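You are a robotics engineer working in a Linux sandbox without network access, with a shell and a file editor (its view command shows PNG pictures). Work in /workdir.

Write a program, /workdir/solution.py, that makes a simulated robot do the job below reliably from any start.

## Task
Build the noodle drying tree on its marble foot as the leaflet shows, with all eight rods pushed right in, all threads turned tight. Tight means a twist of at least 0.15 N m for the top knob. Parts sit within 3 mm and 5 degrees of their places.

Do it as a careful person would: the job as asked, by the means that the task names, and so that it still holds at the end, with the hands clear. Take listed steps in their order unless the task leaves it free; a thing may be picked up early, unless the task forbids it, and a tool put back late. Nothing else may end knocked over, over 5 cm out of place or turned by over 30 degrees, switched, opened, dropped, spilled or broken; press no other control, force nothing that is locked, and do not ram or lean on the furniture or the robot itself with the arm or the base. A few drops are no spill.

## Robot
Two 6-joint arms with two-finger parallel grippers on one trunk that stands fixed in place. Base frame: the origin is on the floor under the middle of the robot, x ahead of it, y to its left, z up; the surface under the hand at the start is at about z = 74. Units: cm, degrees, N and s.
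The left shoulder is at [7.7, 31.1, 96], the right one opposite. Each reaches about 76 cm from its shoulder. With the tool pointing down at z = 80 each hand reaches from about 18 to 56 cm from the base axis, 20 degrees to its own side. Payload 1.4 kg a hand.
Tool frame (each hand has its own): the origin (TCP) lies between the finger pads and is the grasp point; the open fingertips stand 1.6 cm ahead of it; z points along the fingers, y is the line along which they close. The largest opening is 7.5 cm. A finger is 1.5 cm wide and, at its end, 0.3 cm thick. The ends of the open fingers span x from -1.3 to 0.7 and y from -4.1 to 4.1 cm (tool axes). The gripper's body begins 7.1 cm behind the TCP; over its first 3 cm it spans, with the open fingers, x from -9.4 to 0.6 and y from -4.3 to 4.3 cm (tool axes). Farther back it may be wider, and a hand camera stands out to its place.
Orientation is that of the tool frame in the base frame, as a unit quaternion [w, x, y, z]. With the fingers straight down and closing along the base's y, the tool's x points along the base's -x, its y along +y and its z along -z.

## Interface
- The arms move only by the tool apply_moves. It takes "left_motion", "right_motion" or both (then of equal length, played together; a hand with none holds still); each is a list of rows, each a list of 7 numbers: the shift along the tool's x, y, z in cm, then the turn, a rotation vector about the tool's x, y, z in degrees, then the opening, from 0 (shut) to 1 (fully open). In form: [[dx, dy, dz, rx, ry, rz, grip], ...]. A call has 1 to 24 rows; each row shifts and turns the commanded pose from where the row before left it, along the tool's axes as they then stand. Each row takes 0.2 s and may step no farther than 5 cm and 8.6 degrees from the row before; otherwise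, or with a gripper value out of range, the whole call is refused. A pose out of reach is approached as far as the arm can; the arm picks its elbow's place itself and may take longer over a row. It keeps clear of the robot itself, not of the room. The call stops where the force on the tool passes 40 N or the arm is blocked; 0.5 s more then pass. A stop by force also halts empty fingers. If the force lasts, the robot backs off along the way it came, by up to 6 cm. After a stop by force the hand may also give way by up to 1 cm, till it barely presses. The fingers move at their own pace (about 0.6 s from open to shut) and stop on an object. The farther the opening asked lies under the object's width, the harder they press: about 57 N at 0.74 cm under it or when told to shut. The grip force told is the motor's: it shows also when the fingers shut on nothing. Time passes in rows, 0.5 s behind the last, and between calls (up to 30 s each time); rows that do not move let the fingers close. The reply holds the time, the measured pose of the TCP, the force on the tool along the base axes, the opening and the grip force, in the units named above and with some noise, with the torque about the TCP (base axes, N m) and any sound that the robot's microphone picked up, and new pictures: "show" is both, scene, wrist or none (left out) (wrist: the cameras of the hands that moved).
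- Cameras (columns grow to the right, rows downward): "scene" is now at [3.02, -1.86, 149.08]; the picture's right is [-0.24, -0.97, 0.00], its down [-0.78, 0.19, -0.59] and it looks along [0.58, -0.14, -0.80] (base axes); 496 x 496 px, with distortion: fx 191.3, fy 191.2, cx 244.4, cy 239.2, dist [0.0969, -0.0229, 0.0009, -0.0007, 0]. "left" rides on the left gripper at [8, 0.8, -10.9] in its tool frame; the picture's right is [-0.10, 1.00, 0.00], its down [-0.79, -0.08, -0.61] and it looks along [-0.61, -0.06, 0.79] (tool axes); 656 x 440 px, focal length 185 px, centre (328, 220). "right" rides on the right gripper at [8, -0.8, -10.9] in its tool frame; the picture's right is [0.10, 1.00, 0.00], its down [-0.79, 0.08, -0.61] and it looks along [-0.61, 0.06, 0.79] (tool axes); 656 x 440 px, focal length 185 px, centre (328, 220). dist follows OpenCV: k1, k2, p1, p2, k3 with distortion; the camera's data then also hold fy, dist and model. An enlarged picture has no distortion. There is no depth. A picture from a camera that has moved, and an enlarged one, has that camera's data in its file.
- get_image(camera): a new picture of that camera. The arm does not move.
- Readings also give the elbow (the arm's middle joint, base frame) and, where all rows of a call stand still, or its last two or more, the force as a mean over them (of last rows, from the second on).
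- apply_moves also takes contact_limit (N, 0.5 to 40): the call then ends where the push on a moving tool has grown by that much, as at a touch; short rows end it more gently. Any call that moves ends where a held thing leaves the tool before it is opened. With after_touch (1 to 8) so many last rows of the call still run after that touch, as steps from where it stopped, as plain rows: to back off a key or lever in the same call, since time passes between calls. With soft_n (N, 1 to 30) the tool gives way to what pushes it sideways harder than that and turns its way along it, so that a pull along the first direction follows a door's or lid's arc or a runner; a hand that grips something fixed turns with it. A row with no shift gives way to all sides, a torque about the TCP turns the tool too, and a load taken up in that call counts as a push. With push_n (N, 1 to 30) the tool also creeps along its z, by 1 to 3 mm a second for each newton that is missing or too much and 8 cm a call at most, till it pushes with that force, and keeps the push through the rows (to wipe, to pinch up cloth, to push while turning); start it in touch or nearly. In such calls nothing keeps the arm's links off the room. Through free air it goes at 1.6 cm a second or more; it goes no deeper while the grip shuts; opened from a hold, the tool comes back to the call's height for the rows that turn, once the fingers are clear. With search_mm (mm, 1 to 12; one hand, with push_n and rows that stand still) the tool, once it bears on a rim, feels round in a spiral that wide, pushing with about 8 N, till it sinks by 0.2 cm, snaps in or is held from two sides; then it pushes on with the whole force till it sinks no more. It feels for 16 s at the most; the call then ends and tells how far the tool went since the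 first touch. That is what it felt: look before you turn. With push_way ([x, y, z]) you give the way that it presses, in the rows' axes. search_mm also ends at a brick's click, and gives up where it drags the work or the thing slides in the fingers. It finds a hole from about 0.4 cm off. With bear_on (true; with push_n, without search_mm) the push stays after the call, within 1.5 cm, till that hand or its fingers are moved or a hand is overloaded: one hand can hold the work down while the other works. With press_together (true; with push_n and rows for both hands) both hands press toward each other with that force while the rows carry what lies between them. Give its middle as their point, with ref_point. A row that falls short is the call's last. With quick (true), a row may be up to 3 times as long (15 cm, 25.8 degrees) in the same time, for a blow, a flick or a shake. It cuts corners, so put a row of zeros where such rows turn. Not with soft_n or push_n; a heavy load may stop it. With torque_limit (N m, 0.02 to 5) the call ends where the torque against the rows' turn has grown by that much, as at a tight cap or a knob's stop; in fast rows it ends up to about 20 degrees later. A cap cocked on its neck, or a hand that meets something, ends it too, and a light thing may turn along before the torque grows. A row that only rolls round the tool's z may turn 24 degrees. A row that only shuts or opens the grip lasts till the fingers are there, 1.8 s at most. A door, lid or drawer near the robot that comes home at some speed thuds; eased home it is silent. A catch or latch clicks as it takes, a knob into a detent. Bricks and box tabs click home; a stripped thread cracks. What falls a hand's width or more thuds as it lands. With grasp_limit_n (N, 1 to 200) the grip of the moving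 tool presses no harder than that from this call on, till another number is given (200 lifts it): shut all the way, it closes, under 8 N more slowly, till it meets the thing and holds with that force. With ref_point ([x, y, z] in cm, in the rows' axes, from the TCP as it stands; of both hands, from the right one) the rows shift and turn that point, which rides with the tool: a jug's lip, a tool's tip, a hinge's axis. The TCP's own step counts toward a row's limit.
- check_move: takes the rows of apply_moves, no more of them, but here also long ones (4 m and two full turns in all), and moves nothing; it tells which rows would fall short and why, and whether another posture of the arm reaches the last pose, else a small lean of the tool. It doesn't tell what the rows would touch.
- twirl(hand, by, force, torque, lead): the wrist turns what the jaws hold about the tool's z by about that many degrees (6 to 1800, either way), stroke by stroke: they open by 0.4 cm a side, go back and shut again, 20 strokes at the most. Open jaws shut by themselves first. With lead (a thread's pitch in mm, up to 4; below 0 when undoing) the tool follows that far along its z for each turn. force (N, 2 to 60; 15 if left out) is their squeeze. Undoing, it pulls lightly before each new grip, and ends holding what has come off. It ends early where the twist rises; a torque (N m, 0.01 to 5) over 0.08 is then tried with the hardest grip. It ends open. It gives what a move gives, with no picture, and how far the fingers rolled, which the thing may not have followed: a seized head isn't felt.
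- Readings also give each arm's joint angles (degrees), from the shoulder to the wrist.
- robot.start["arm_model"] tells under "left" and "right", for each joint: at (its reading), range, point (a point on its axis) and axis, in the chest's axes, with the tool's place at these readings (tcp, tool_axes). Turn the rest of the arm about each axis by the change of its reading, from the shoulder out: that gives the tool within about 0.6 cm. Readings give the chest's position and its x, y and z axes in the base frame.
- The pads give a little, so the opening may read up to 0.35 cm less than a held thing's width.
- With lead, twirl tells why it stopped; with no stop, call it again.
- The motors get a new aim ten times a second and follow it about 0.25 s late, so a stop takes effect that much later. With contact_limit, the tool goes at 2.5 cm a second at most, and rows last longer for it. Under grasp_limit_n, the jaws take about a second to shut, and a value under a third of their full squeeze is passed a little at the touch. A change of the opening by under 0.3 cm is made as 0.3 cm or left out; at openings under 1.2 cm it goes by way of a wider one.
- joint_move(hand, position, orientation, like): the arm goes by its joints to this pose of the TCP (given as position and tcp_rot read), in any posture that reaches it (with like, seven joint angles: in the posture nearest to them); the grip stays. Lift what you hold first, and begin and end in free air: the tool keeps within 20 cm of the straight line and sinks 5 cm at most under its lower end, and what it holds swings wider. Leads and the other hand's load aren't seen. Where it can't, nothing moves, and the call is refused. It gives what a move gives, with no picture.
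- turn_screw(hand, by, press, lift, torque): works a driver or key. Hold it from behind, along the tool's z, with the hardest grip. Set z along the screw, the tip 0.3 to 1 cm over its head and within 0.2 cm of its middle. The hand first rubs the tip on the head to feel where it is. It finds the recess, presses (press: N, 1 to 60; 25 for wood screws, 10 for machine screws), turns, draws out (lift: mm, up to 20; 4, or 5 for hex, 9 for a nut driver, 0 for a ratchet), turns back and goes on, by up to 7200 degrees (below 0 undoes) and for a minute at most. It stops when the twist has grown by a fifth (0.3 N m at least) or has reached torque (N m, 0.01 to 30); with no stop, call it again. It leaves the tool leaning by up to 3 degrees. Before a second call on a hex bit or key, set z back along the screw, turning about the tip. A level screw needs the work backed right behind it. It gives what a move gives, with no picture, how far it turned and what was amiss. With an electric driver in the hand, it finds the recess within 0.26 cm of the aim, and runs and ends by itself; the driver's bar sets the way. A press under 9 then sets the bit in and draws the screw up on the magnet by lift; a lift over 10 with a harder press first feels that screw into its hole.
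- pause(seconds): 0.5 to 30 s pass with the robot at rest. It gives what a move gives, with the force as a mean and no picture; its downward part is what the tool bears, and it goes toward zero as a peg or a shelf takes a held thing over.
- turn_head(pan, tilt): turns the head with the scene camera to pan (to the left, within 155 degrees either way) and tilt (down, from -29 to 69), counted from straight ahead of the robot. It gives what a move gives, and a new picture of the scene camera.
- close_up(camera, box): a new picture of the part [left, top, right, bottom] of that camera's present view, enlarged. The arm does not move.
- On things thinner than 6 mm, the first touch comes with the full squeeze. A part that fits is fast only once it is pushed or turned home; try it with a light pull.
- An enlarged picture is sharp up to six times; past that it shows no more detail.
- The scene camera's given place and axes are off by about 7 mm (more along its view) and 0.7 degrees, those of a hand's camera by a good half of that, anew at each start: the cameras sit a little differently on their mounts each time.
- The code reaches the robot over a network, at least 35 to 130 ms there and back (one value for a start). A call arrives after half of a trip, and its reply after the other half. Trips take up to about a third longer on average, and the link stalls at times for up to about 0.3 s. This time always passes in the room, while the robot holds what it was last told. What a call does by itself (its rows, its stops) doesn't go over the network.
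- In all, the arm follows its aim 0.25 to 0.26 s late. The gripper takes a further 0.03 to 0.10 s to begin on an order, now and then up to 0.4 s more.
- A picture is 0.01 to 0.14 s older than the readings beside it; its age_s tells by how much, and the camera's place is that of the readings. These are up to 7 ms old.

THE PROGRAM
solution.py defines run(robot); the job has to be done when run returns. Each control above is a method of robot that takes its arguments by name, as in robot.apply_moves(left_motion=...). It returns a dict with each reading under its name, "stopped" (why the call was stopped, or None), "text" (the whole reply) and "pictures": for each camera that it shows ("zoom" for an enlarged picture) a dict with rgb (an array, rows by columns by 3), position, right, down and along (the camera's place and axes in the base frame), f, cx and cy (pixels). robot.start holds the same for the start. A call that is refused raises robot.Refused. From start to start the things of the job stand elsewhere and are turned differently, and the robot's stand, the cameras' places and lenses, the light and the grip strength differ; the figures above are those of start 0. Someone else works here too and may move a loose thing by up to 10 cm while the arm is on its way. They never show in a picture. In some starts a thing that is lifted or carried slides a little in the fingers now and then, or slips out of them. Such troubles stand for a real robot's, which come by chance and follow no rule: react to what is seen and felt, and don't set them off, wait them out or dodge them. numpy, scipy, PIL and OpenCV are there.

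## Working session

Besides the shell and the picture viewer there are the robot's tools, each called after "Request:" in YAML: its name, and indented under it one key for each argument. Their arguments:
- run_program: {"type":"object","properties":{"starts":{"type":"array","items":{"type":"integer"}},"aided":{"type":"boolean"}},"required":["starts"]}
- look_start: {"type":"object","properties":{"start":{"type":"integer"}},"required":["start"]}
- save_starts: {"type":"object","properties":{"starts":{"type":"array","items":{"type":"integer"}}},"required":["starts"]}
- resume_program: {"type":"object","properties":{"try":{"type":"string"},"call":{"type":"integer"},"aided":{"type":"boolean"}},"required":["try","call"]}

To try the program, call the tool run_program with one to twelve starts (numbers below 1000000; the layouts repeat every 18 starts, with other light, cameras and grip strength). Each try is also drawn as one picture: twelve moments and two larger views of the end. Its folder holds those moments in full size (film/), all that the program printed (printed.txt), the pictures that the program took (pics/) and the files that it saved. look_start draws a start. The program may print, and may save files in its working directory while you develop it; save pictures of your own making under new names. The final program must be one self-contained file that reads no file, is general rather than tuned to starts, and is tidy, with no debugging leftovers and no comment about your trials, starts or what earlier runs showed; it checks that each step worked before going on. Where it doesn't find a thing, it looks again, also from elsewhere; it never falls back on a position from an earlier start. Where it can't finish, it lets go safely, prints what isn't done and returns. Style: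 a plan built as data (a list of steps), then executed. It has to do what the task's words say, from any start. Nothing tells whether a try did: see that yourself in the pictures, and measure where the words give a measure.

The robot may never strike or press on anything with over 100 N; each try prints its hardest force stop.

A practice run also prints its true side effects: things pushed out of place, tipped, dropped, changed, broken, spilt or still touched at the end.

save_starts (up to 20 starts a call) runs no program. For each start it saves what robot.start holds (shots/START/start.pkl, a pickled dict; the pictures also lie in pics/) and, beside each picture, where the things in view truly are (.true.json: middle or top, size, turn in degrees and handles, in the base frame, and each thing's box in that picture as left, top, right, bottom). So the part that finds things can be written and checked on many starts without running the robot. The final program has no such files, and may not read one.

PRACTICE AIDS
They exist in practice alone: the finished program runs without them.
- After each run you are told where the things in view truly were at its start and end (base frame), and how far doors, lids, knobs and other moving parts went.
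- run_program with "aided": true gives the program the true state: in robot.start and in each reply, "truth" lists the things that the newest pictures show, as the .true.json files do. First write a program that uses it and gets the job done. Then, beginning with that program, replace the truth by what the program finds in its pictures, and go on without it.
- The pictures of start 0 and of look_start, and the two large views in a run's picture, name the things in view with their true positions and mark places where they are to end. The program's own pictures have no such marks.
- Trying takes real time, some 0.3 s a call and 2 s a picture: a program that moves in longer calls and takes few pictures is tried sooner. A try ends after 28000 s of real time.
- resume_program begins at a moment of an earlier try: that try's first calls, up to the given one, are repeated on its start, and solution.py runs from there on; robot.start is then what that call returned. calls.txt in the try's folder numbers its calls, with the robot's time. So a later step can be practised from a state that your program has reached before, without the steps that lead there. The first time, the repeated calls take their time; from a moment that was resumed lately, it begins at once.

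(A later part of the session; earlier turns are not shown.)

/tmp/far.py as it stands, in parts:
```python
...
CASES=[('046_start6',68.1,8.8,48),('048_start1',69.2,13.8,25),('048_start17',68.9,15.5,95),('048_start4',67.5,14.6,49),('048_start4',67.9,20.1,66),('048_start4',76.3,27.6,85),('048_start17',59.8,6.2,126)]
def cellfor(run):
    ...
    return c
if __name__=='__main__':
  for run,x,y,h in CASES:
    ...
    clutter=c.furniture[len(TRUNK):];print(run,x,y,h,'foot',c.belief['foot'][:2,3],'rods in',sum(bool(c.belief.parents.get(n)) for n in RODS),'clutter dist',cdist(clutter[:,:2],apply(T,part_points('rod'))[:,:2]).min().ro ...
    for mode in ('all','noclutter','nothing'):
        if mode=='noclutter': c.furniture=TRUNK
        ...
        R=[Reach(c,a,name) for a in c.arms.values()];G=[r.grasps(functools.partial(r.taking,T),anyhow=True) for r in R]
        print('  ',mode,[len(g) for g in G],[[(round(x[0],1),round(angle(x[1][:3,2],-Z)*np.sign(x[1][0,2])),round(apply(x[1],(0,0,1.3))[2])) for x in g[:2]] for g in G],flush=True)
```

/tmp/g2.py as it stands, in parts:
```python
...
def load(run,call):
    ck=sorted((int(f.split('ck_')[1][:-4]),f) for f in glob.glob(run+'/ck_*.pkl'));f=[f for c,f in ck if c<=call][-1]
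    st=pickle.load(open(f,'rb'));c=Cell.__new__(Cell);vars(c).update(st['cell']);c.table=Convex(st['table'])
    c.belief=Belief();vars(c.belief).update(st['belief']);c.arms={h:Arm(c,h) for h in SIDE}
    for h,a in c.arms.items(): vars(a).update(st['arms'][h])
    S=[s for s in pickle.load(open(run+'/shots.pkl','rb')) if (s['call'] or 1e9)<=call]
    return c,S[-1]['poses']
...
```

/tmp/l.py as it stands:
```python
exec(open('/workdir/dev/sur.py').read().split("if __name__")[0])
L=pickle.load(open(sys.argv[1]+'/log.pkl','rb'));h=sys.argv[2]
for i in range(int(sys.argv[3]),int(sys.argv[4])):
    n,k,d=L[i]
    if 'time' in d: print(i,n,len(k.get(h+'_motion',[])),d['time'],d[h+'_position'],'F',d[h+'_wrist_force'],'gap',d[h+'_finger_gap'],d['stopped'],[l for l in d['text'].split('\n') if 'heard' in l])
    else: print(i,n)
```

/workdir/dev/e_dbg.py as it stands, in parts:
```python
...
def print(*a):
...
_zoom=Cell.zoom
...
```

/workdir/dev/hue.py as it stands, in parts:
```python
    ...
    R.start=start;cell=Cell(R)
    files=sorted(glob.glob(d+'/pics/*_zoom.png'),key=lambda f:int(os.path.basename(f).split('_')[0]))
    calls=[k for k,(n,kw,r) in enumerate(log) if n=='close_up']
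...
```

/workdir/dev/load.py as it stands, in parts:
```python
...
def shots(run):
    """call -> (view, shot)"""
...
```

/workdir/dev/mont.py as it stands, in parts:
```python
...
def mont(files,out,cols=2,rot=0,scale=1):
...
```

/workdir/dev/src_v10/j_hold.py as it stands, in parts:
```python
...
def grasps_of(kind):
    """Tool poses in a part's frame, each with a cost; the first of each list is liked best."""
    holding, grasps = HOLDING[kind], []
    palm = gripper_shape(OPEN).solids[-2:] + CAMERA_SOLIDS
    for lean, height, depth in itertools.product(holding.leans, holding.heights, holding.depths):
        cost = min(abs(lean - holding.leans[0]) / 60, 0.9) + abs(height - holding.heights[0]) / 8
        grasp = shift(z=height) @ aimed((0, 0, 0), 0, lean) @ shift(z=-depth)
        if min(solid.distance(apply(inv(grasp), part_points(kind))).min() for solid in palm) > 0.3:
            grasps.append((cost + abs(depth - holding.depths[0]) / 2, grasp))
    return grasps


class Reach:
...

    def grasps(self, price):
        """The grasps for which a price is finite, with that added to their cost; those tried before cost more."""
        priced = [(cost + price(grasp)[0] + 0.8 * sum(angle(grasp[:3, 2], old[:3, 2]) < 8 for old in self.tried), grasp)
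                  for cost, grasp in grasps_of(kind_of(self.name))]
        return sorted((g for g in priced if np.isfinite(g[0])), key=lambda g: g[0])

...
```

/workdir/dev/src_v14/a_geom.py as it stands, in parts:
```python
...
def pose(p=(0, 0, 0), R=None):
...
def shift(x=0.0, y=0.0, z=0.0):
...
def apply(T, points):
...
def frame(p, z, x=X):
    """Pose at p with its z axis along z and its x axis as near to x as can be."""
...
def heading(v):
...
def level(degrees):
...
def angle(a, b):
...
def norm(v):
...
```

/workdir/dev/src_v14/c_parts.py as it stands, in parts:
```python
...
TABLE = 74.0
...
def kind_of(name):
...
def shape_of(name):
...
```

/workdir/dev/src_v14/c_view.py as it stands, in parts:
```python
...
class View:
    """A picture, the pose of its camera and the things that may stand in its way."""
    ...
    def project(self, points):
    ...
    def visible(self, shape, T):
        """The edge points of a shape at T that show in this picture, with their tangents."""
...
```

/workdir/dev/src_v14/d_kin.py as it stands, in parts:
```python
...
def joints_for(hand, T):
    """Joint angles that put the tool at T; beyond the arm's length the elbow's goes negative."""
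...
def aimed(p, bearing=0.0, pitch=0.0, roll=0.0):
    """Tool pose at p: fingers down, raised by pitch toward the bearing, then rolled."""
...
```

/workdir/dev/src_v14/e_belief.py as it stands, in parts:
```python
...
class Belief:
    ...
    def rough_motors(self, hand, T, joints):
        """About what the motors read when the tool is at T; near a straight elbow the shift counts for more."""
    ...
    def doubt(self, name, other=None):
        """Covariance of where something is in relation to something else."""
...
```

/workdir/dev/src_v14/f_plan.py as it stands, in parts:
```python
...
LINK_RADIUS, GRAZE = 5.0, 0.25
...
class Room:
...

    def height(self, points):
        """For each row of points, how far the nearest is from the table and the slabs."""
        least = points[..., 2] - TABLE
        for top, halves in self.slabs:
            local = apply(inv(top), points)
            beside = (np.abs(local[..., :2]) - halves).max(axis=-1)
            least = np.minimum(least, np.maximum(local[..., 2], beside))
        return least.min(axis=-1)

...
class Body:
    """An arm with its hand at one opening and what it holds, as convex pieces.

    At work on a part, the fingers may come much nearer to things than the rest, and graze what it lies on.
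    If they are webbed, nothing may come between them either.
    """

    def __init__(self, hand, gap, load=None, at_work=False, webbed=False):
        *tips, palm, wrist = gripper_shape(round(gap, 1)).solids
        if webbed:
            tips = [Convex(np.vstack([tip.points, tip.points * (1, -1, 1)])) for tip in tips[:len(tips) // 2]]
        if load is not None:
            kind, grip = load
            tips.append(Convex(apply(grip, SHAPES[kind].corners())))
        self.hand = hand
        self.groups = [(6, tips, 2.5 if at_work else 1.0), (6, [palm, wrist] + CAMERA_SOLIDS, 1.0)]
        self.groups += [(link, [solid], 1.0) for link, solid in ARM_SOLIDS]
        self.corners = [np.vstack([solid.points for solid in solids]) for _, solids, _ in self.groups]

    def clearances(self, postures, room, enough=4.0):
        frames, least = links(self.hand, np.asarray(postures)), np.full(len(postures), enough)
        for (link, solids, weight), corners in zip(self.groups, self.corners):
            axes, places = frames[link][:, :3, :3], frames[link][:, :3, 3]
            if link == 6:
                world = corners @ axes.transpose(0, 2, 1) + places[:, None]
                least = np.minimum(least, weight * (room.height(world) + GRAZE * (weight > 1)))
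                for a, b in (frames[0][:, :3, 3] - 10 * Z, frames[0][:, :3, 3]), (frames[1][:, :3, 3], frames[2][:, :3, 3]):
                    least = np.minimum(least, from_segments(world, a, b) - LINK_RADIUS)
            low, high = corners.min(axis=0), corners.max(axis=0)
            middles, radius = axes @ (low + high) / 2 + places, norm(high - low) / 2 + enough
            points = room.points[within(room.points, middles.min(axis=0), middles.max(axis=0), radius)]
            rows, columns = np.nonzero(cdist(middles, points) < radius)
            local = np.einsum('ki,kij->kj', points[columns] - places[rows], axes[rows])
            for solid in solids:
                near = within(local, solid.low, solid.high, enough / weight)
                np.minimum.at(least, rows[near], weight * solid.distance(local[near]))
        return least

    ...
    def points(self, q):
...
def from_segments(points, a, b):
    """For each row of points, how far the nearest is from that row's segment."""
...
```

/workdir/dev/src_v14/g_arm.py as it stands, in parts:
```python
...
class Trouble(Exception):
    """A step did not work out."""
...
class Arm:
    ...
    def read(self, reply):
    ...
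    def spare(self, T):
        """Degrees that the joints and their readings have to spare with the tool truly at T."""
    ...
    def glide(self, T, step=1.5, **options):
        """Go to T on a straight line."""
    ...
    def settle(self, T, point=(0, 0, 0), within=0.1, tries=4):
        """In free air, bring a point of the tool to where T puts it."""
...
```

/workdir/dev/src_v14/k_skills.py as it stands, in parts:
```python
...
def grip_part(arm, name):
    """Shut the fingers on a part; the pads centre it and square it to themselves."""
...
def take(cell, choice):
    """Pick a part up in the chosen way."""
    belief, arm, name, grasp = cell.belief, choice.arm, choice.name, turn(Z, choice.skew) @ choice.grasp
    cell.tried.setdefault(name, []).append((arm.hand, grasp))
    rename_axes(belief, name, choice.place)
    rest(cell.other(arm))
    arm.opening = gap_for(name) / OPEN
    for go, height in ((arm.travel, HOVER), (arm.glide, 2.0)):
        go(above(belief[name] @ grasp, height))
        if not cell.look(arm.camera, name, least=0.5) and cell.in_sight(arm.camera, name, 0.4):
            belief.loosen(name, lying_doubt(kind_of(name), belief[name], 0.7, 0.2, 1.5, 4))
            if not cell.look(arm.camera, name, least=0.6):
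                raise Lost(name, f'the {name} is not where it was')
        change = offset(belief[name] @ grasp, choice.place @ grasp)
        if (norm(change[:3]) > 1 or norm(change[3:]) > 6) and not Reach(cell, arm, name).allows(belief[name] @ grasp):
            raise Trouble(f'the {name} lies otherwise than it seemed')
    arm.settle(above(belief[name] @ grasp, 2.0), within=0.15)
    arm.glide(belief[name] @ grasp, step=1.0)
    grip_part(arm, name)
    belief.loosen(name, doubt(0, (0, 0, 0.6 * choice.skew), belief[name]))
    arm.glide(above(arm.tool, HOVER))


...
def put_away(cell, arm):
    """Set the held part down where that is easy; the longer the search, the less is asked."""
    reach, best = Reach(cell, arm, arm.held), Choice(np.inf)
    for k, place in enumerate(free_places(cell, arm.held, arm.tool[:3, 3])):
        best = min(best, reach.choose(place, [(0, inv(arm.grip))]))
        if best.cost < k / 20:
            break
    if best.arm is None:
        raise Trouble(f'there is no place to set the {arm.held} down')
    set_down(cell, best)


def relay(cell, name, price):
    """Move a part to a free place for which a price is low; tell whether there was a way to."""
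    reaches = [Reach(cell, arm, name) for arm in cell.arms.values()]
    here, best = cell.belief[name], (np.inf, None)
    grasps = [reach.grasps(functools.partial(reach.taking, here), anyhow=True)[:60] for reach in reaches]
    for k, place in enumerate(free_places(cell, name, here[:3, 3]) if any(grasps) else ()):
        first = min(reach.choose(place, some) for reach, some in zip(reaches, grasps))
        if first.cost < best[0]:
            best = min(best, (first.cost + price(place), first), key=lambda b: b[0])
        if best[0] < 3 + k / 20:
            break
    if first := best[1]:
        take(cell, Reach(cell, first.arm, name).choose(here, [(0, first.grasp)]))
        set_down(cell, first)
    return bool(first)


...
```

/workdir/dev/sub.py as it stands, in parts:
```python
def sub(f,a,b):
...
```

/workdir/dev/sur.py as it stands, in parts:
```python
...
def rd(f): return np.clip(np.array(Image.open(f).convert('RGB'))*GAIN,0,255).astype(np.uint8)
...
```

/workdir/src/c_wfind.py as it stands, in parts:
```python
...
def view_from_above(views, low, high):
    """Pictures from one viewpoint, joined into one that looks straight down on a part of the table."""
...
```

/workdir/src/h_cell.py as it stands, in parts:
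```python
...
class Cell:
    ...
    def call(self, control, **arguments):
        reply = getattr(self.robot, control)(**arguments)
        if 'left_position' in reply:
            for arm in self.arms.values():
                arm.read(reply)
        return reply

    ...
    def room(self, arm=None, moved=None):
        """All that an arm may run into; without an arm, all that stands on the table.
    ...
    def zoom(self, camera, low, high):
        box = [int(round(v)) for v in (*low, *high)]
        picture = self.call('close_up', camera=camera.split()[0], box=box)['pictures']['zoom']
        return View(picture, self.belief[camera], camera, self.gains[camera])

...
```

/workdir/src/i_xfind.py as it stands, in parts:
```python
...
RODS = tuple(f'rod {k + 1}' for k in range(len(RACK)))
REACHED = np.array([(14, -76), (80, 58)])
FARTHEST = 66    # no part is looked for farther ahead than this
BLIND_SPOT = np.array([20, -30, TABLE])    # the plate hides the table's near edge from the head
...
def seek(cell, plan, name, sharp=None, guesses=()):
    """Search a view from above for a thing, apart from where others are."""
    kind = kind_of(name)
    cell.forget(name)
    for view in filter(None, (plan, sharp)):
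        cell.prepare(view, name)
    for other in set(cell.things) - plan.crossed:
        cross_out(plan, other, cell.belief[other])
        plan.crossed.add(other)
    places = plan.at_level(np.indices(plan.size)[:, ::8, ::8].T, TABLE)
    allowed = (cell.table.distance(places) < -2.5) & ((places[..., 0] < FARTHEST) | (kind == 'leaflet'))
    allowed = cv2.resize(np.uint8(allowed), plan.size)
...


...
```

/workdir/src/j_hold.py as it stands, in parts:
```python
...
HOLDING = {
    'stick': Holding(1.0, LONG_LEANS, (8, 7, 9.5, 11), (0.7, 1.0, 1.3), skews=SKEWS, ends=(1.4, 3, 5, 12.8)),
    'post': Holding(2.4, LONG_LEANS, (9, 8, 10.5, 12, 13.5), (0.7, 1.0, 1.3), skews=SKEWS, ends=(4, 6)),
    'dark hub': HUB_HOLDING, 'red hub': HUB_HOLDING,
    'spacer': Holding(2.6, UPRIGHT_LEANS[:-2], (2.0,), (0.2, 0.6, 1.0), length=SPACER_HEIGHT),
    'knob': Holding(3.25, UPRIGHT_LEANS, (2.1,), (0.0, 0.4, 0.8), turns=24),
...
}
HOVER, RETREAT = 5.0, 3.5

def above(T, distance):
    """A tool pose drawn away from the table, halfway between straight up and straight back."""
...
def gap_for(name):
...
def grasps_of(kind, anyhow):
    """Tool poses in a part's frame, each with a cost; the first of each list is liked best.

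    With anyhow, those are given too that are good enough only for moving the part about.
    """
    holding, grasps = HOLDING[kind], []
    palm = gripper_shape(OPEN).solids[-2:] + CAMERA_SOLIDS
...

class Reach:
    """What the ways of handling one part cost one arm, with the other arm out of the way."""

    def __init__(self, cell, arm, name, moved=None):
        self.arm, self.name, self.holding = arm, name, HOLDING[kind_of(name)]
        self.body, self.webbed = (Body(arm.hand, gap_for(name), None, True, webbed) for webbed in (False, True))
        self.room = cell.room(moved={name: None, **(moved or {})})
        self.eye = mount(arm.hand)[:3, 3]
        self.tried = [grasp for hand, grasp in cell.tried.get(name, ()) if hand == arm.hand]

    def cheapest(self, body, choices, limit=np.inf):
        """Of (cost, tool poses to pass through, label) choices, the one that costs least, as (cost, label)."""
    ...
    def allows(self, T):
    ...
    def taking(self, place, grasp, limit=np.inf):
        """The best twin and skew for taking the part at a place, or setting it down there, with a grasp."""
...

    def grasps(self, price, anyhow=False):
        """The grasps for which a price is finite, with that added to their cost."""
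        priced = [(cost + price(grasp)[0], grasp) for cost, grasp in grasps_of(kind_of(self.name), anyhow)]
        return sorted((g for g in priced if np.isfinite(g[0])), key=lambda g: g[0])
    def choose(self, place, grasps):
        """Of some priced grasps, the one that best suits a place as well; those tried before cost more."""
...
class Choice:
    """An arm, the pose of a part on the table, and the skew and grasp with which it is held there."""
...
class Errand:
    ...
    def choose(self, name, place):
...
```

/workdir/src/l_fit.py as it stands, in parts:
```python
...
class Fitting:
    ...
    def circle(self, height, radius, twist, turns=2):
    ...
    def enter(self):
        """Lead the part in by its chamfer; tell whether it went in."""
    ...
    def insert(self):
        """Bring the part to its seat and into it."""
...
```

```bash
cd /workdir; cat > /tmp/far2.py <<'E'
exec(open('/tmp/far.py').read().rsplit("if __name__",1)[0])
run,x,y,h=CASES[1]
c=cellfor(run);name=[n for n in RODS if not c.belief.parents.get(n)][0]
T=frame(np.array([x,y,74.5])-7*level(h),level(h),Z);c.enter(name,T,doubt(.1,.3));arm=c.arms['left'];r=Reach(c,arm,name)
for lean in (0,15,25,30,35,40,45):
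    G=aimed(T[:3,3]+1.2*level(h),h,lean)@shift(z=-1.45)
    q=joints_for('left',G);print(lean,q,round(arm.spare(G),1),round(arm.spare(above(G,5)),1),r.webbed.clearances([q],r.room), c.belief.rough_motors('left',G,q))
E
OMP_NUM_THREADS=1 python3 /tmp/far2.py; cat src/e_belief.py
```

```text
0 [  15.17   86.34 -199.65  293.31   90.     40.17] -205.3 -220.2 [-42.25] [ 15.28  45.33 -93.63 223.85  89.67  42.88]
15 [ 18.12  85.63 -99.82 183.13 100.19  42.13] -101.8 -104.4 [-4.75] [ 18.29  69.53 -43.72 138.68  99.87  44.9 ]
25 [ 20.29  85.99 -35.18 111.02 107.48  42.47] -37.2 -34.0 [4.] [ 20.51  86.01 -11.39  82.81 107.18  45.3 ]
30 [ 21.41  86.47  -3.97  75.79 111.23  42.29] -16.0 -12.9 [3.95] [ 21.66  88.08   8.96  56.86 110.95  45.15]
35 [ 22.55  78.45  31.61  44.65 115.04  41.84] 1.8 4.7 [0.64] [ 22.83  72.38  42.19  35.76 114.78  44.72]
40 [ 23.69  72.17  46.37  32.48 118.87  41.07] 9.2 11.6 [0.54] [ 24.    67.66  53.78  25.22 118.63  43.99]
45 [ 24.82  68.69  55.92  22.55 122.7   39.94] 14.0 16.4 [0.3] [ 25.16  64.86  62.01  15.98 122.49  42.88]
# ---------------------------------------------------------------- what is known, and how well

LINK_MASSES = [(1, (0, 0, 13), 1.3), (2, (12, 0, 4), 1.0), (3, (4, 0, 2), 0.45),
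               (4, (2, 0, 0), 0.4), (5, (8, 0, -1), 0.8)]
# An arm's errors: six joint offsets, the sag of four joints, a shift of the tool that the joints share,
# and a nudge that holds only nearby.
ZEROS, SAG, SHIFT, LASTING, LOCAL = slice(0, 6), slice(6, 10), slice(10, 13), slice(0, 13), slice(13, 19)
ARM_DOUBT = np.r_[0.7, 0.6, 0.7, 3.0, 2.2, 3.0, 0.03, 0.1, 0.15, 0.4, [0.17] * 3, [0.06] * 3, [0.16] * 3]
USUAL_SAG = np.array([0.03, 0.11, 0.35, 0.65])
WORK_SPOT = np.array([34.0, 0, -11])    # from the shoulder; there the errors of place about cancel


def mount(hand):
    """Where a hand's camera is meant to sit in the tool frame."""
    side = SIDE[hand]
    return frame((8, 0.8 * side, -10.9), (-0.6085, -0.0596 * side, 0.791), (-0.0975 * side, 0.995, 0))


def gravity_torques(hand, q):
    frames = np.array(links(hand, q)[:6])
    axes = np.einsum('kij,kj->ki', frames[:, :3, :3], joint_axes(hand))
    torques = np.zeros(6)
    for link, centre, mass in LINK_MASSES:
        levers = apply(frames[link], centre) - frames[:link + 1, :3, 3]
        torques[:link + 1] += (np.cross(levers, -0.0981 * mass * Z) * axes[:link + 1]).sum(axis=1)
    return torques


def lever(arm):
    """Turns a nudge about one point into the same nudge about a point that far away."""
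    matrix = np.eye(6)
    matrix[:3, 3:] = np.radians(np.cross(np.eye(3), arm).T)
    return matrix


def joint_rates(hand, q, point):
    """The nudge of the tool about a point for a degree of each joint."""
    return jacobian(hand, q, point) * np.repeat([np.radians(100), 1], 3)[:, None]


def error_terms(hand, q):
    """Degrees by which each joint is off its reading for a unit of each lasting error."""
    rates = joint_rates(hand, q, links(hand, q)[-1][:3, 3])
    shifts = np.linalg.solve(rates.T @ rates + 1e-5 * np.eye(6), rates[:3].T)
    return np.hstack([np.eye(6), np.diag(gravity_torques(hand, q))[:, 1:5], shifts])


def usual_errors(hand):
    """Mean and covariance of an arm's errors before anything has been seen."""
    spot_at, mix = arm_base(hand) + WORK_SPOT, np.eye(len(ARM_DOUBT))
    q = joints_for(hand, aimed(spot_at))
    mix[SHIFT, :SAG.stop] = -joint_rates(hand, q, spot_at)[:3] @ error_terms(hand, q)[:, :SAG.stop]
    return mix[:, SAG] @ USUAL_SAG, mix @ np.diag(ARM_DOUBT ** 2) @ mix.T


class Belief:
    """A Kalman filter over the arms' errors and the poses of cameras and things.

    Each pose is kept relative to a parent: the room, the head, a hand or another thing.
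    """

    def __init__(self):
        self.values, self.slots, self.parents, self.cov = {}, {}, {}, np.zeros((0, 0))
        self.motors, self.terms, self.head = {}, {}, np.eye(4)
        for hand in SIDE:
            self.put(hand, *usual_errors(hand))
            self.put(hand + ' camera', mount(hand), doubt(0.35, 0.3), hand)
        self.put('scene camera', np.eye(4), doubt((0.5, 0.5, 1.1), 0.5), 'head')

    def __getitem__(self, name):
        """The pose of something in the room."""
        if name is None or name == 'head':
            return self.head if name else np.eye(4)
        if name in SIDE:
            return nudged(links(name, self.joints(name))[-1], self.values[name][LOCAL])
        return self[self.parents[name]] @ self.values[name]

    def joint_errors(self, hand, motors):
        return error_terms(hand, motors) @ self.values[hand][LASTING]

    def joints(self, hand):
        return self.motors[hand] + self.terms[hand] @ self.values[hand][LASTING]

    def rough_motors(self, hand, T, joints):
        """About what the motors read when the tool is at T; near a straight elbow the shift counts for more."""
        plain = joints_for(hand, pose(-self.values[hand][SHIFT]) @ T)
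        bend, plain_bend = joints[2] - STRAIGHT, plain[2] - STRAIGHT
        read_bend = (bend + np.sqrt(max(2 * plain_bend * abs(plain_bend) - bend ** 2, 0))) / 2
        return plain + FOLDING * (read_bend - plain_bend) - self.values[hand][ZEROS] - (0, 0.5, 0.6, 0.3, 0, 0)

    def motors_for(self, hand, T):
        """What the motors read when the tool truly is at T."""
        T = nudged(T, -self.values[hand][LOCAL])
        joints = joints_for(hand, T)
        motors = rough = self.rough_motors(hand, T, joints)
        for _ in range(3):
            motors = np.clip(joints - self.joint_errors(hand, motors), rough - 3, rough + 3)
        return motors

    def moved(self, hand, motors):
        """Take in new motor readings; the farther the arm went, the less its local error holds."""
        kept = np.exp(-norm(motors - self.motors.get(hand, motors)) / 60)
        self.motors[hand], self.terms[hand] = motors, error_terms(hand, motors)
        local = np.arange(len(self.cov))[self.slots[hand]][LOCAL]
        self.values[hand][LOCAL] *= kept
        self.cov[local] *= kept
        self.cov[:, local] *= kept
        self.cov[local, local] += (1 - kept ** 2) * ARM_DOUBT[LOCAL] ** 2

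    def put(self, name, value, cov, parent=None):
        """Enter something anew, unrelated to all else."""
        if name not in self.slots:
            self.slots[name] = slice(len(self.cov), len(self.cov) + len(cov))
            self.cov = np.pad(self.cov, (0, len(cov)))
        slot = self.slots[name]
        self.cov[slot], self.cov[:, slot] = 0, 0
        self.values[name], self.parents[name], self.cov[slot, slot] = value, parent, cov

    def loosen(self, name, cov):
        """Allow for a thing having moved; cov is given in the room's axes."""
        slot, back = self.slots[name], twice(self[self.parents[name]]).T
        self.cov[slot, slot] += back @ cov @ back.T

    def rates(self, name, point):
        """The nudge about a point that something undergoes for a unit of each unknown."""
        rates = np.zeros((6, len(self.cov)))
        while name in self.slots:
            carry = lever(point - self[name][:3, 3])
            if name in SIDE:
                joints = joint_rates(name, self.joints(name), point)
                rates[:, self.slots[name]] = np.hstack([joints @ self.terms[name], carry])
            else:
                rates[:, self.slots[name]] = carry @ twice(self[self.parents[name]])
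            name = self.parents[name]
        return rates

    def between(self, name, other):
        point = self[name][:3, 3]
        return self.rates(name, point) - self.rates(other, point)

    def doubt(self, name, other=None):
        """Covariance of where something is in relation to something else."""
        rates = self.between(name, other)
        return rates @ self.cov @ rates.T + doubt(0.002, 0.01)

    def attach(self, name, parent):
        """From now on a thing goes with a new parent."""
        change = np.eye(len(self.cov))
        change[self.slots[name]] = twice(self[parent]).T @ self.between(name, parent)
        self.cov = change @ self.cov @ change.T
        self.values[name], self.parents[name] = inv(self[parent]) @ self[name], parent

    def relate(self, name, other, T, information, noise=0.0):
        """Take in that something is at T, supposing that the other is where it is believed to be."""
        rates, miss = self.between(name, other), offset(T, self[name])
        shared = self.cov @ rates.T
        gain = shared @ information @ np.linalg.inv(np.eye(6) + (rates @ shared + noise) @ information)
        step = gain @ miss
        self.cov -= gain @ shared.T
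        self.cov = (self.cov + self.cov.T) / 2
        for key, value in self.values.items():
            part = step[self.slots[key]]
            self.values[key] = nudged(value, part) if value.ndim == 2 else value + part
```

```bash
cd /workdir; python3 - <<'E'
exec(open('/workdir/dev/sub.py').read())
sub('f_plan.py','''    def height(self, points):
        """For each row of points, how far the nearest is from the table and the slabs."""
        least = points[..., 2] - TABLE
''','''    def height(self, points, dip=0.0):
        """For each row of points, how far the nearest is from the slabs and from a level that far under the table."""
        least = points[..., 2] - TABLE + dip
''')
sub('f_plan.py','''    If they are webbed, nothing may come between them either.
    """

    def __init__(self, hand, gap, load=None, at_work=False, webbed=False):''','''    If they are webbed, nothing may come between them either. With a dip they may be sent that much
    too low, so that the bare table bears them.
    """

    def __init__(self, hand, gap, load=None, at_work=False, webbed=False, dip=0.0):''')
sub('f_plan.py','''        self.hand = hand
        self.groups''','''        self.hand, self.dip = hand, dip
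        self.groups''')
sub('f_plan.py','''                least = np.minimum(least, weight * (room.height(world) + GRAZE * (weight > 1)))
                for a, b in (frames[0][:, :3, 3] - 10 * Z, frames[0][:, :3, 3]), (frames[1][:, :3, 3], frames[2][:, :3, 3]):
                    least = np.minimum(least, from_segments(world, a, b) - LINK_RADIUS)
''','''                height = room.height(world, self.dip) + GRAZE if weight > 1 else room.height(world)
                least = np.minimum(least, weight * height)
                base, shoulder, elbow = (frames[k][:, :3, 3] for k in range(3))
                for a, b in (base - 10 * Z, base), (shoulder, elbow):
                    least = np.minimum(least, from_segments(world, a, b) - LINK_RADIUS)
''')
sub('j_hold.py','''    """What the ways of handling one part cost one arm, with the other arm out of the way."""

    def __init__(self, cell, arm, name, moved=None):
        self.arm, self.name, self.holding = arm, name, HOLDING[kind_of(name)]
        self.body, self.webbed = (Body(arm.hand, gap_for(name), None, True, webbed) for webbed in (False, True))
''','''    """What the ways of handling one part cost one arm, with the other arm out of the way.

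    With anyhow, those count too that are good enough only for moving the part about.
    """

    def __init__(self, cell, arm, name, moved=None, anyhow=False):
        self.arm, self.name, self.holding, self.anyhow = arm, name, HOLDING[kind_of(name)], anyhow
        self.body = Body(arm.hand, gap_for(name), at_work=True)
        self.webbed = Body(arm.hand, gap_for(name), at_work=True, webbed=True, dip=DIP * anyhow)
''')
sub('j_hold.py','''    """Tool poses in a part's frame, each with a cost; the first of each list is liked best.

    With anyhow, those are given too that are good enough only for moving the part about.
    """
''','''    """Tool poses in a part's frame, each with a cost; the first of each list is liked best."""
''')
sub('j_hold.py','HOVER, RETREAT = 5.0, 3.5','HOVER, RETREAT, DIP = 5.0, 3.5, 0.6')
sub('j_hold.py','def grasps(self, price, anyhow=False):','def grasps(self, price):')
sub('j_hold.py','grasps_of(kind_of(self.name), anyhow)]','grasps_of(kind_of(self.name), self.anyhow)]')
sub('k_skills.py','''    reaches = [Reach(cell, arm, name) for arm in cell.arms.values()]
    here, best = cell.belief[name], (np.inf, None)
    grasps = [reach.grasps(functools.partial(reach.taking, here), anyhow=True)[:60] for reach in reaches]
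''','''    reaches = [Reach(cell, arm, name, anyhow=True) for arm in cell.arms.values()]
    here, best = cell.belief[name], (np.inf, None)
    grasps = [reach.grasps(functools.partial(reach.taking, here))[:60] for reach in reaches]
''')
sub('k_skills.py','''take(cell, Reach(cell, first.arm, name).choose(here, [(0, first.grasp)]))''','''take(cell, Reach(cell, first.arm, name, anyhow=True).choose(here, [(0, first.grasp)]))''')
sub('k_skills.py','''    reach, best = Reach(cell, arm, arm.held), Choice(np.inf)''','''    reach, best = Reach(cell, arm, arm.held, anyhow=True), Choice(np.inf)''')
sub('k_skills.py','''        if (norm(change[:3]) > 1 or norm(change[3:]) > 6) and not Reach(cell, arm, name).allows(belief[name] @ grasp):
            raise Trouble(f'the {name} lies otherwise than it seemed')
''','''        if norm(change[:3]) > 1 or norm(change[3:]) > 6:
            if not Reach(cell, arm, name, anyhow=True).allows(belief[name] @ grasp):
                raise Trouble(f'the {name} lies otherwise than it seemed')
''')
sub('k_skills.py','''    arm.glide(belief[name] @ grasp, step=1.0)
    grip_part(arm, name)
''','''    arm.glide(belief[name] @ grasp, step=1.0)
    arm.settle(belief[name] @ grasp, within=0.4, tries=1)
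    grip_part(arm, name)
''')
E
sed -i 's/R=\[Reach(c,a,name) for a in c.arms.values()\];G=\[r.grasps(functools.partial(r.taking,\([A-Za-z.\[]*\]*\)),anyhow=True)/R=[Reach(c,a,name,anyhow=True) for a in c.arms.values()];G=[r.grasps(functools.partial(r.taking,\1))/' /tmp/far.py /tmp/g2.py; grep -n anyhow /tmp/far.py /tmp/g2.py | cut -c1-200
python3 - <<'E'
s=open('/tmp/far.py').read()
s=s.replace("('all','noclutter','nothing')","('all','nothing')").replace("(round(x[0],1),round(angle(x[1][:3,2],-Z)*np.sign(x[1][0,2])),round(apply(x[1],(0,0,1.3))[2])) for x in g[:2]] for g in G]","(round(float(x[0]),1),round(angle(x[1][:3,2],-Z)*np.sign(x[1][0,2])),round(apply(x[1],(0,0,1.3))[2]),'slant',round(np.degrees(np.arcsin((T@r.taking(T,x[1])[1][0]@x[1])[2,1]))),'spare',round(r.arm.spare(T@r.taking(T,x[1])[1][0]@x[1]))) for x in g[:2]] for r,g in zip(R,G)]")
open('/tmp/far.py','w').write(s)
E
time OMP_NUM_THREADS=1 python3 /tmp/far.py
```

```text
/tmp/far.py:20:        R=[Reach(c,a,name,anyhow=True) for a in c.arms.values()];G=[r.grasps(functools.partial(r.taking,T)) for r in R]
/tmp/g2.py:15:    R=[Reach(c,a,name,anyhow=True) for a in c.arms.values()];G=[r.grasps(functools.partial(r.taking,c.belief[name])) for r in R];print([len(g) for g in G],[[round(x[0],1) for x in g[:3]]
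046_start6 68.1 8.8 48 foot [47.38 -0.18] rods in 1 clutter dist None
   all [25, 0] [[(5.1, 90, 10, 'slant', 30, 'spare', 10), (5.2, 90, 8, 'slant', 30, 'spare', 7)], []]
   nothing [41, 0] [[(5.1, 90, 10, 'slant', 30, 'spare', 10), (5.2, 75, 8, 'slant', 30, 'spare', 12)], []]
048_start1 69.2 13.8 25 foot [ 45.31 -11.15] rods in 6 clutter dist None
   all [23, 0] [[(4.4, 130, 5, 'slant', -15, 'spare', 14), (4.4, 130, 6, 'slant', -15, 'spare', 12)], []]
   nothing [33, 0] [[(3.8, 135, 1, 'slant', 0, 'spare', 14), (3.9, 135, 3, 'slant', 0, 'spare', 10)], []]
048_start17 68.9 15.5 95 foot [ 45.21 -10.01] rods in 7 clutter dist None
   all [52, 0] [[(4.7, 90, 8, 'slant', -30, 'spare', 11), (4.8, 90, 10, 'slant', -30, 'spare', 13)], []]
   nothing [52, 0] [[(4.7, 90, 8, 'slant', -30, 'spare', 11), (4.8, 90, 10, 'slant', -30, 'spare', 13)], []]
048_start4 67.5 14.6 49 foot [44.72  5.66] rods in 5 clutter dist None
   all [2, 0] [[(7.2, 75, 1, 'slant', 30, 'spare', 4), (7.3, -95, 10, 'slant', 30, 'spare', 4)], []]
   nothing [95, 0] [[(3.9, 60, 9, 'slant', 15, 'spare', 7), (4.1, 60, 7, 'slant', 15, 'spare', 5)], []]
048_start4 67.9 20.1 66 foot [44.72  5.66] rods in 5 clutter dist None
   all [33, 0] [[(4.3, 90, 8, 'slant', 30, 'spare', 17), (4.5, 90, 8, 'slant', 30, 'spare', 17)], []]
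   nothing [52, 0] [[(4.3, 90, 8, 'slant', 30, 'spare', 17), (4.5, 90, 8, 'slant', 30, 'spare', 17)], []]
048_start4 76.3 27.6 85 foot [44.72  5.66] rods in 5 clutter dist None
   all [0, 0] [[], []]
   nothing [0, 0] [[], []]
048_start17 59.8 6.2 126 foot [ 45.21 -10.01] rods in 7 clutter dist None
   all [48, 0] [[(2.0, 130, 8, 'slant', 0, 'spare', 19), (2.1, -60, 9, 'slant', 0, 'spare', 16)], []]
   nothing [78, 40] [[(1.9, 130, 8, 'slant', 0, 'spare', 19), (2.0, 130, 6, 'slant', 0, 'spare', 22)], [(5.4, 90, 8, 'slant', -30, 'spare', 6), (5.4, 90, 8, 'slant', -30, 'spare', 7)]]
real	0m28.960s
user	0m28.645s
sys	0m0.268s
```

```bash
cd /workdir; cat dev/sur2.py | head -50; head -c 1500 dev/resc.py; cat dev/e_y.py; cat dev/e_common.py
```

```text
exec(open('/workdir/dev/sur.py').read().split("if __name__")[0])
TR={'foot':'marble foot','post board':'post board','rod board':'rod board','stick':'lifting stick','red hub':'red hub','dark hub':'dark hub','knob':'top knob','post':'noodle post','spacer':'hub spacer'}
_ls=load_survey
seed=int(sys.argv[1])
for d in sys.argv[2:]:
    rng=np.random.default_rng(seed*1000+int(d.split('start')[-1]))
    gain=np.exp(rng.normal(0,.045,3))*np.exp(rng.normal(0,.15)) if seed else np.ones(3)
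    GAIN=gain;cell=None;import gc;gc.collect()
    marks={};Cell.note_search=lambda s,p,sh,n,m,T:marks.__setitem__(n,m)
    cell,truth=do_survey(d);bad=[]
    for n,t in TR.items():
        if t not in truth: 
            if not cell.knows(n): bad.append(n+'-?')
            continue
        if not cell.knows(n): bad.append(f'{n} missing {marks[n]:.2f}');continue
        e=norm(apply(cell.belief[n],shape_of(n).middle)[:2]-truth[t]['centre'][:2])
        if e>3: bad.append(f'{n} WRONG {marks[n]:.2f} {apply(cell.belief[n],shape_of(n).middle)[:2]}')
    near=cell.furniture[len(TRUNK):]
    print(d[5:],gain,cell.gains['scene camera'],'rods',sum(map(cell.knows,RODS)),'leaflet',cell.knows('leaflet') and cell.belief['leaflet'][:2,3].round(),'clutter minx',near[near[:,0].argmin(),:2].round() if len(near) else None,bad,'K %.2f S %.2f P %.2f'%(marks['knob'],marks['spacer'],marks['post']),flush=True)
exec(open('/workdir/dev/mock3.py').read().rsplit("if __name__",1)[0])
import dataclasses
HOLDING['rod']=dataclasses.replace(HOLDING['rod'],heights=(7.5,5,3,1.5),leans=(90,75,60,45,30,105,120,135,150,-90,-75,-60,-45,-30,-105,-120,-135,-150),depths=(1.25,))
for run,n in (('runs/040_start37','rod 3'),('runs/040_start44','rod 5')):
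    K=int(run.split('start')[1]);P=seen(run,10000);c=world(K,P);print(run,P[n][:3,3],P[n][:3,2])
    for a in c.arms.values():
        r=Reach(c,a,n);g=r.grasps(functools.partial(r.taking,P[n]))
        print('  ',a.hand,len(g),[(float(round(x[0],1)),float(x[1][2,3].round(1)),round(angle(x[1][:3,2],-Z)*np.sign(x[1][0,2]))) for x in g[:8]])
def main(robot):
    d=open('/workdir/dev/which.txt').read().split()
    cell=restore(robot,f'/workdir/runs/{d[0]}/ck_{d[1]}.pkl')
    for a in cell.arms.values():
        a.command=None;a.read(robot.start);a.bias=np.zeros(6)
    name=d[2].replace('_',' ')
    cell.forget(name);spot(cell,scene_from_above(cell),name)
    go_on(cell,int(d[3]),int(d[4]))
import pickle
class Rec:
    def __init__(s,r): s.r=r; s.start=r.start; s.Refused=r.Refused; s.log=[('start',{},s.strip(r.start))]
    def strip(s,d):
        d=dict(d); d['pictures']={c:{k:v for k,v in p.items() if k!='rgb'} for c,p in d.get('pictures',{}).items()}; return d
    def __getattr__(s,n):
        def f(**kw):
            o=getattr(s.r,n)(**kw); s.log.append((n,kw,s.strip(o))); return o
        return f
    def save(s): pickle.dump(s.log,open('log.pkl','wb'))
```

```bash
cd /workdir; cat > dev/ss.py <<'E'
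"""offline: scene searches of a run again. usage: ss.py RUN:CALL:name ... (CALL = last tile)"""
exec(open('/tmp/g2.py').read().rsplit("if __name__",1)[0])
def scene_at(run,call):
    L=pickle.load(open(run+'/log.pkl','rb'));files=sorted(glob.glob(run+'/pics/*_zoom.png'),key=lambda f:int(os.path.basename(f).split('_')[0]))
    Zs=[i for i,(n,k,d) in enumerate(L) if n=='close_up'];F=dict(zip(Zs,files))
    c,P=load(run,call);S=[s for s in pickle.load(open(run+'/shots.pkl','rb')) if (s['call'] or 1e9)<=call][-1]
    if not hasattr(c,'gains'): c.gains={k:1.0 for k in c.lenses}
    for n,k,d in L[1:call]:
        if 'left_position' in d: last=d
    for a in c.arms.values(): a.read(last)
    views=[];i=call
    while L[i][0]=='close_up' and L[i][1]['camera']=='scene':
        views.insert(0,View(dict(L[i][2]['pictures']['zoom'],rgb=rd(F[i])),c.belief['scene camera'],'scene camera',c.gains['scene camera']));i-=1
    return c,view_from_above(views,*REACHED)
if __name__=='__main__':
    out=[]
    for a in sys.argv[1:]:
        run,call,name=a.split(':');name=name.replace('_',' ');c,plan=scene_at('/workdir/runs/'+run,int(call))
        for a_ in c.arms.values(): a_.held=None
        t=time.time();r=seek(c,plan,name);im=plan.rgb.copy()
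        if r.pose is not None:
            for u in plan.project(apply(r.pose,plan.visible(shape_of(name),r.pose)[0])): cv2.circle(im,tuple(np.round(u).astype(int).tolist()),2,(255,0,255),-1)
        print(a,round(r.mark,2),*(() if r.pose is None else (apply(r.pose,shape_of(name).middle),round(heading(r.pose[:3,2])))),round(time.time()-t,1),flush=True)
        cv2.imwrite(f'/tmp/hs/s_{len(out)}.jpg',im[...,::-1]);out.append(f'/tmp/hs/s_{len(out)}.jpg')
    os.system('python3 /workdir/dev/mont.py /tmp/m.png 2 0 0.45 '+' '.join(out))
E
cp /tmp/g2.py dev/g2.py; cp /tmp/far.py dev/far.py; cp /tmp/l.py dev/l.py; sed -i 's#/tmp/g2.py#/workdir/dev/g2.py#' dev/ss.py dev/far.py
for r in 043_start69 046_start6 048_start1 048_start17 048_start4; do echo $r; grep -E "search.*scene rod" runs/$r/dbg.txt | cut -c1-90 | head -7; done
python3 - <<'E'
exec(open('/workdir/dev/sub.py').read())
sub('i_xfind.py','FARTHEST = 66    # no part is looked for farther ahead than this','FARTHEST = {\'leaflet\': 80, \'rod\': 73}    # how far ahead a thing is looked for, where that is not 66 cm')
sub('i_xfind.py',"((places[..., 0] < FARTHEST) | (kind == 'leaflet'))","(places[..., 0] < FARTHEST.get(kind, 66))")
E
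```

```text
043_start69
 search5 c19 scene rod board mark 0.87 [40.25 24.17 74.38] tilt 0
 search212 c553 scene rod 1 mark 0.51 [ 15.34 -52.54  74.65] tilt 90
 search219 c575 scene rod 1 mark 0.50 [ 15.38 -52.59  74.7 ] tilt 90
 search225 c595 scene rod 1 mark 0.41 [ 16.66 -58.28  74.19] tilt 90
 search282 c728 scene rod 1 mark 0.57 [ 15.29 -51.27  74.21] tilt 90
 search288 c755 scene rod 1 mark 0.55 [15.91 49.88 74.46] tilt 90
 search295 c775 scene rod 1 mark 0.53 [ 15.21 -51.19  74.3 ] tilt 90
046_start6
 search5 c18 scene rod board mark 0.83 [44.1  26.82 74.24] tilt 0
 search230 c642 scene rod 4 mark 0.65 [65.7   6.55 74.73] tilt 90
048_start1
 search5 c19 scene rod board mark 0.94 [39.27 13.79 74.28] tilt 0
 search205 c603 scene rod 8 mark 0.82 [43.39 17.97 76.41] tilt 89
 search219 c637 scene rod 7 mark 0.59 [40.34 12.99 75.55] tilt 90
 search233 c669 scene rod 6 mark 0.53 [29.81 10.74 75.53] tilt 90
 search325 c880 scene rod 4 mark 0.50 [ 16.75 -56.97  74.04] tilt 90
 search346 c934 scene rod 4 mark 0.51 [ 16.63 -56.83  74.57] tilt 90
 search353 c956 scene rod 4 mark 0.50 [ 16.7  -57.52  74.2 ] tilt 90
048_start17
 search5 c20 scene rod board mark 0.99 [38.03 13.68 73.85] tilt 0
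 search230 c639 scene rod 2 mark 0.58 [49.43 14.35 75.6 ] tilt 90
 search252 c675 scene rod 1 mark 0.93 [60.    6.31 74.02] tilt 89
 search273 c735 scene rod 4 mark 0.91 [55.16  8.89 74.68] tilt 90
 search369 c964 scene rod 2 mark 0.42 [ 16.29 -53.94  74.13] tilt 90
048_start4
 search5 c15 scene rod board mark 0.98 [38.19 30.73 74.31] tilt 0
 search274 c716 scene rod 3 mark 0.37 [48.1  31.09 76.53] tilt 89
 search285 c742 scene rod 1 mark 0.00 [15.29 48.39 74.58] tilt 90
 search290 c769 scene rod 2 mark 0.97 [65.66 20.84 74.41] tilt 90
 search311 c827 scene rod 5 mark 0.92 [54.21 17.56 74.59] tilt 91
 search370 c957 scene rod 2 mark 0.58 [23.05 32.86 74.92] tilt 87
 search379 c977 scene rod 2 mark 0.56 [22.85 32.49 75.61] tilt 89
```

```bash
cd /workdir; mkdir -p /tmp/hs; OMP_NUM_THREADS=1 python3 dev/ss.py 043_start69:553:rod_1 046_start6:642:rod_4 048_start1:637:rod_7 048_start17:639:rod_2 048_start4:716:rod_3 048_start1:880:rod_4
```

```text
043_start69:553:rod_1 0.32 [26.4  23.11 76.24] -78 5.9Traceback (most recent call last):
  File "/workdir/dev/ss.py", line 18, in <module>
    run,call,name=a.split(':');name=name.replace('_',' ');c,plan=scene_at('/workdir/runs/'+run,int(call))
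                                                                 ~~~~~~~~^^^^^^^^^^^^^^^^^^^^^^^^^^^^^^^^
  File "/workdir/dev/ss.py", line 14, in scene_at
    return c,view_from_above(views,*REACHED)
             ~~~~~~~~~~~~~~~^^^^^^^^^^^^^^^^
  File "sol", line 678, in view_from_above
IndexError: list index out of range
```

View /tmp/m.png

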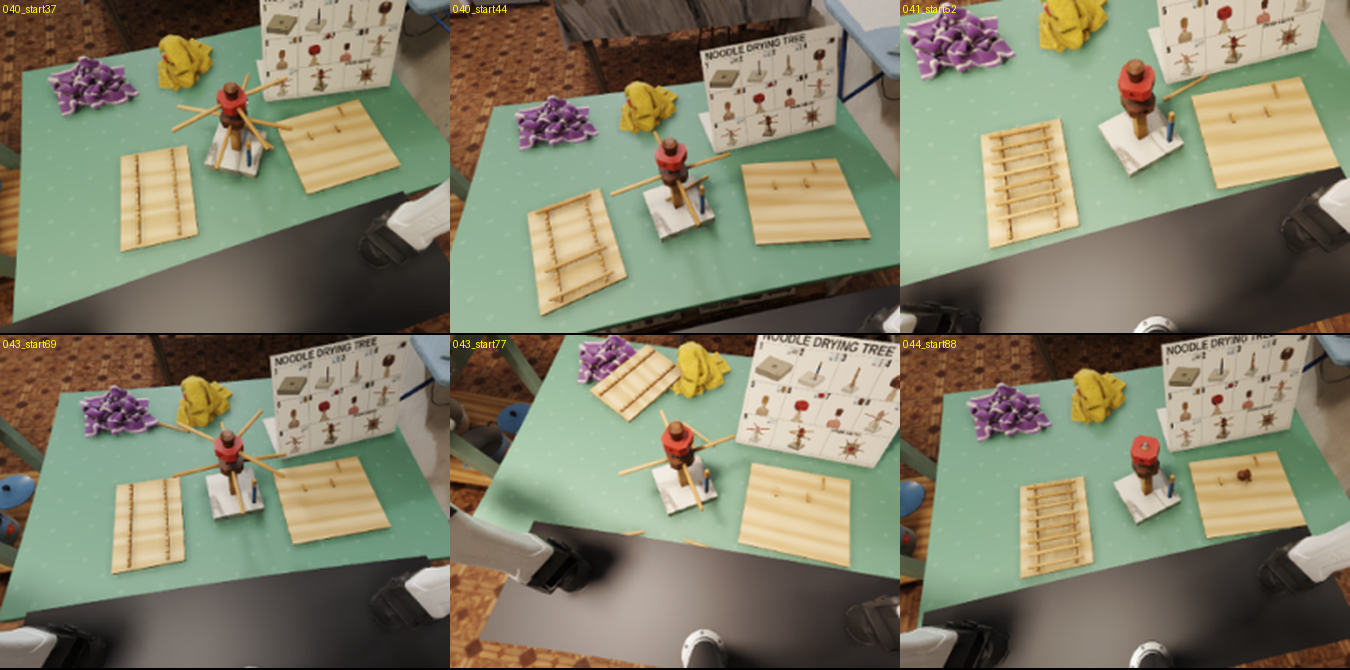

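```bash
cd /workdir; sed -i "s/    views=\[\];i=call/    views=[];i=call-(L[call][0]=='get_image')/" dev/ss.py; OMP_NUM_THREADS=1 python3 dev/ss.py 043_start69:553:rod_1 046_start6:642:rod_4 048_start1:637:rod_7 048_start17:639:rod_2 048_start4:716:rod_3 048_start1:880:rod_4
```

```text
043_start69:553:rod_1 0.32 [26.4  23.11 76.24] -78 6.1
046_start6:642:rod_4 0.72 [67.95  8.82 74.48] 48 5.7
048_start1:637:rod_7 0.96 [68.88 13.7  74.44] -156 5.8
048_start17:639:rod_2 0.94 [68.56 15.52 74.59] -84 6.0
048_start4:716:rod_3 0.54 [67.32 14.55 74.5 ] 49 6.2
048_start1:880:rod_4 0.96 [68.72 13.72 74.36] -156 5.9
```

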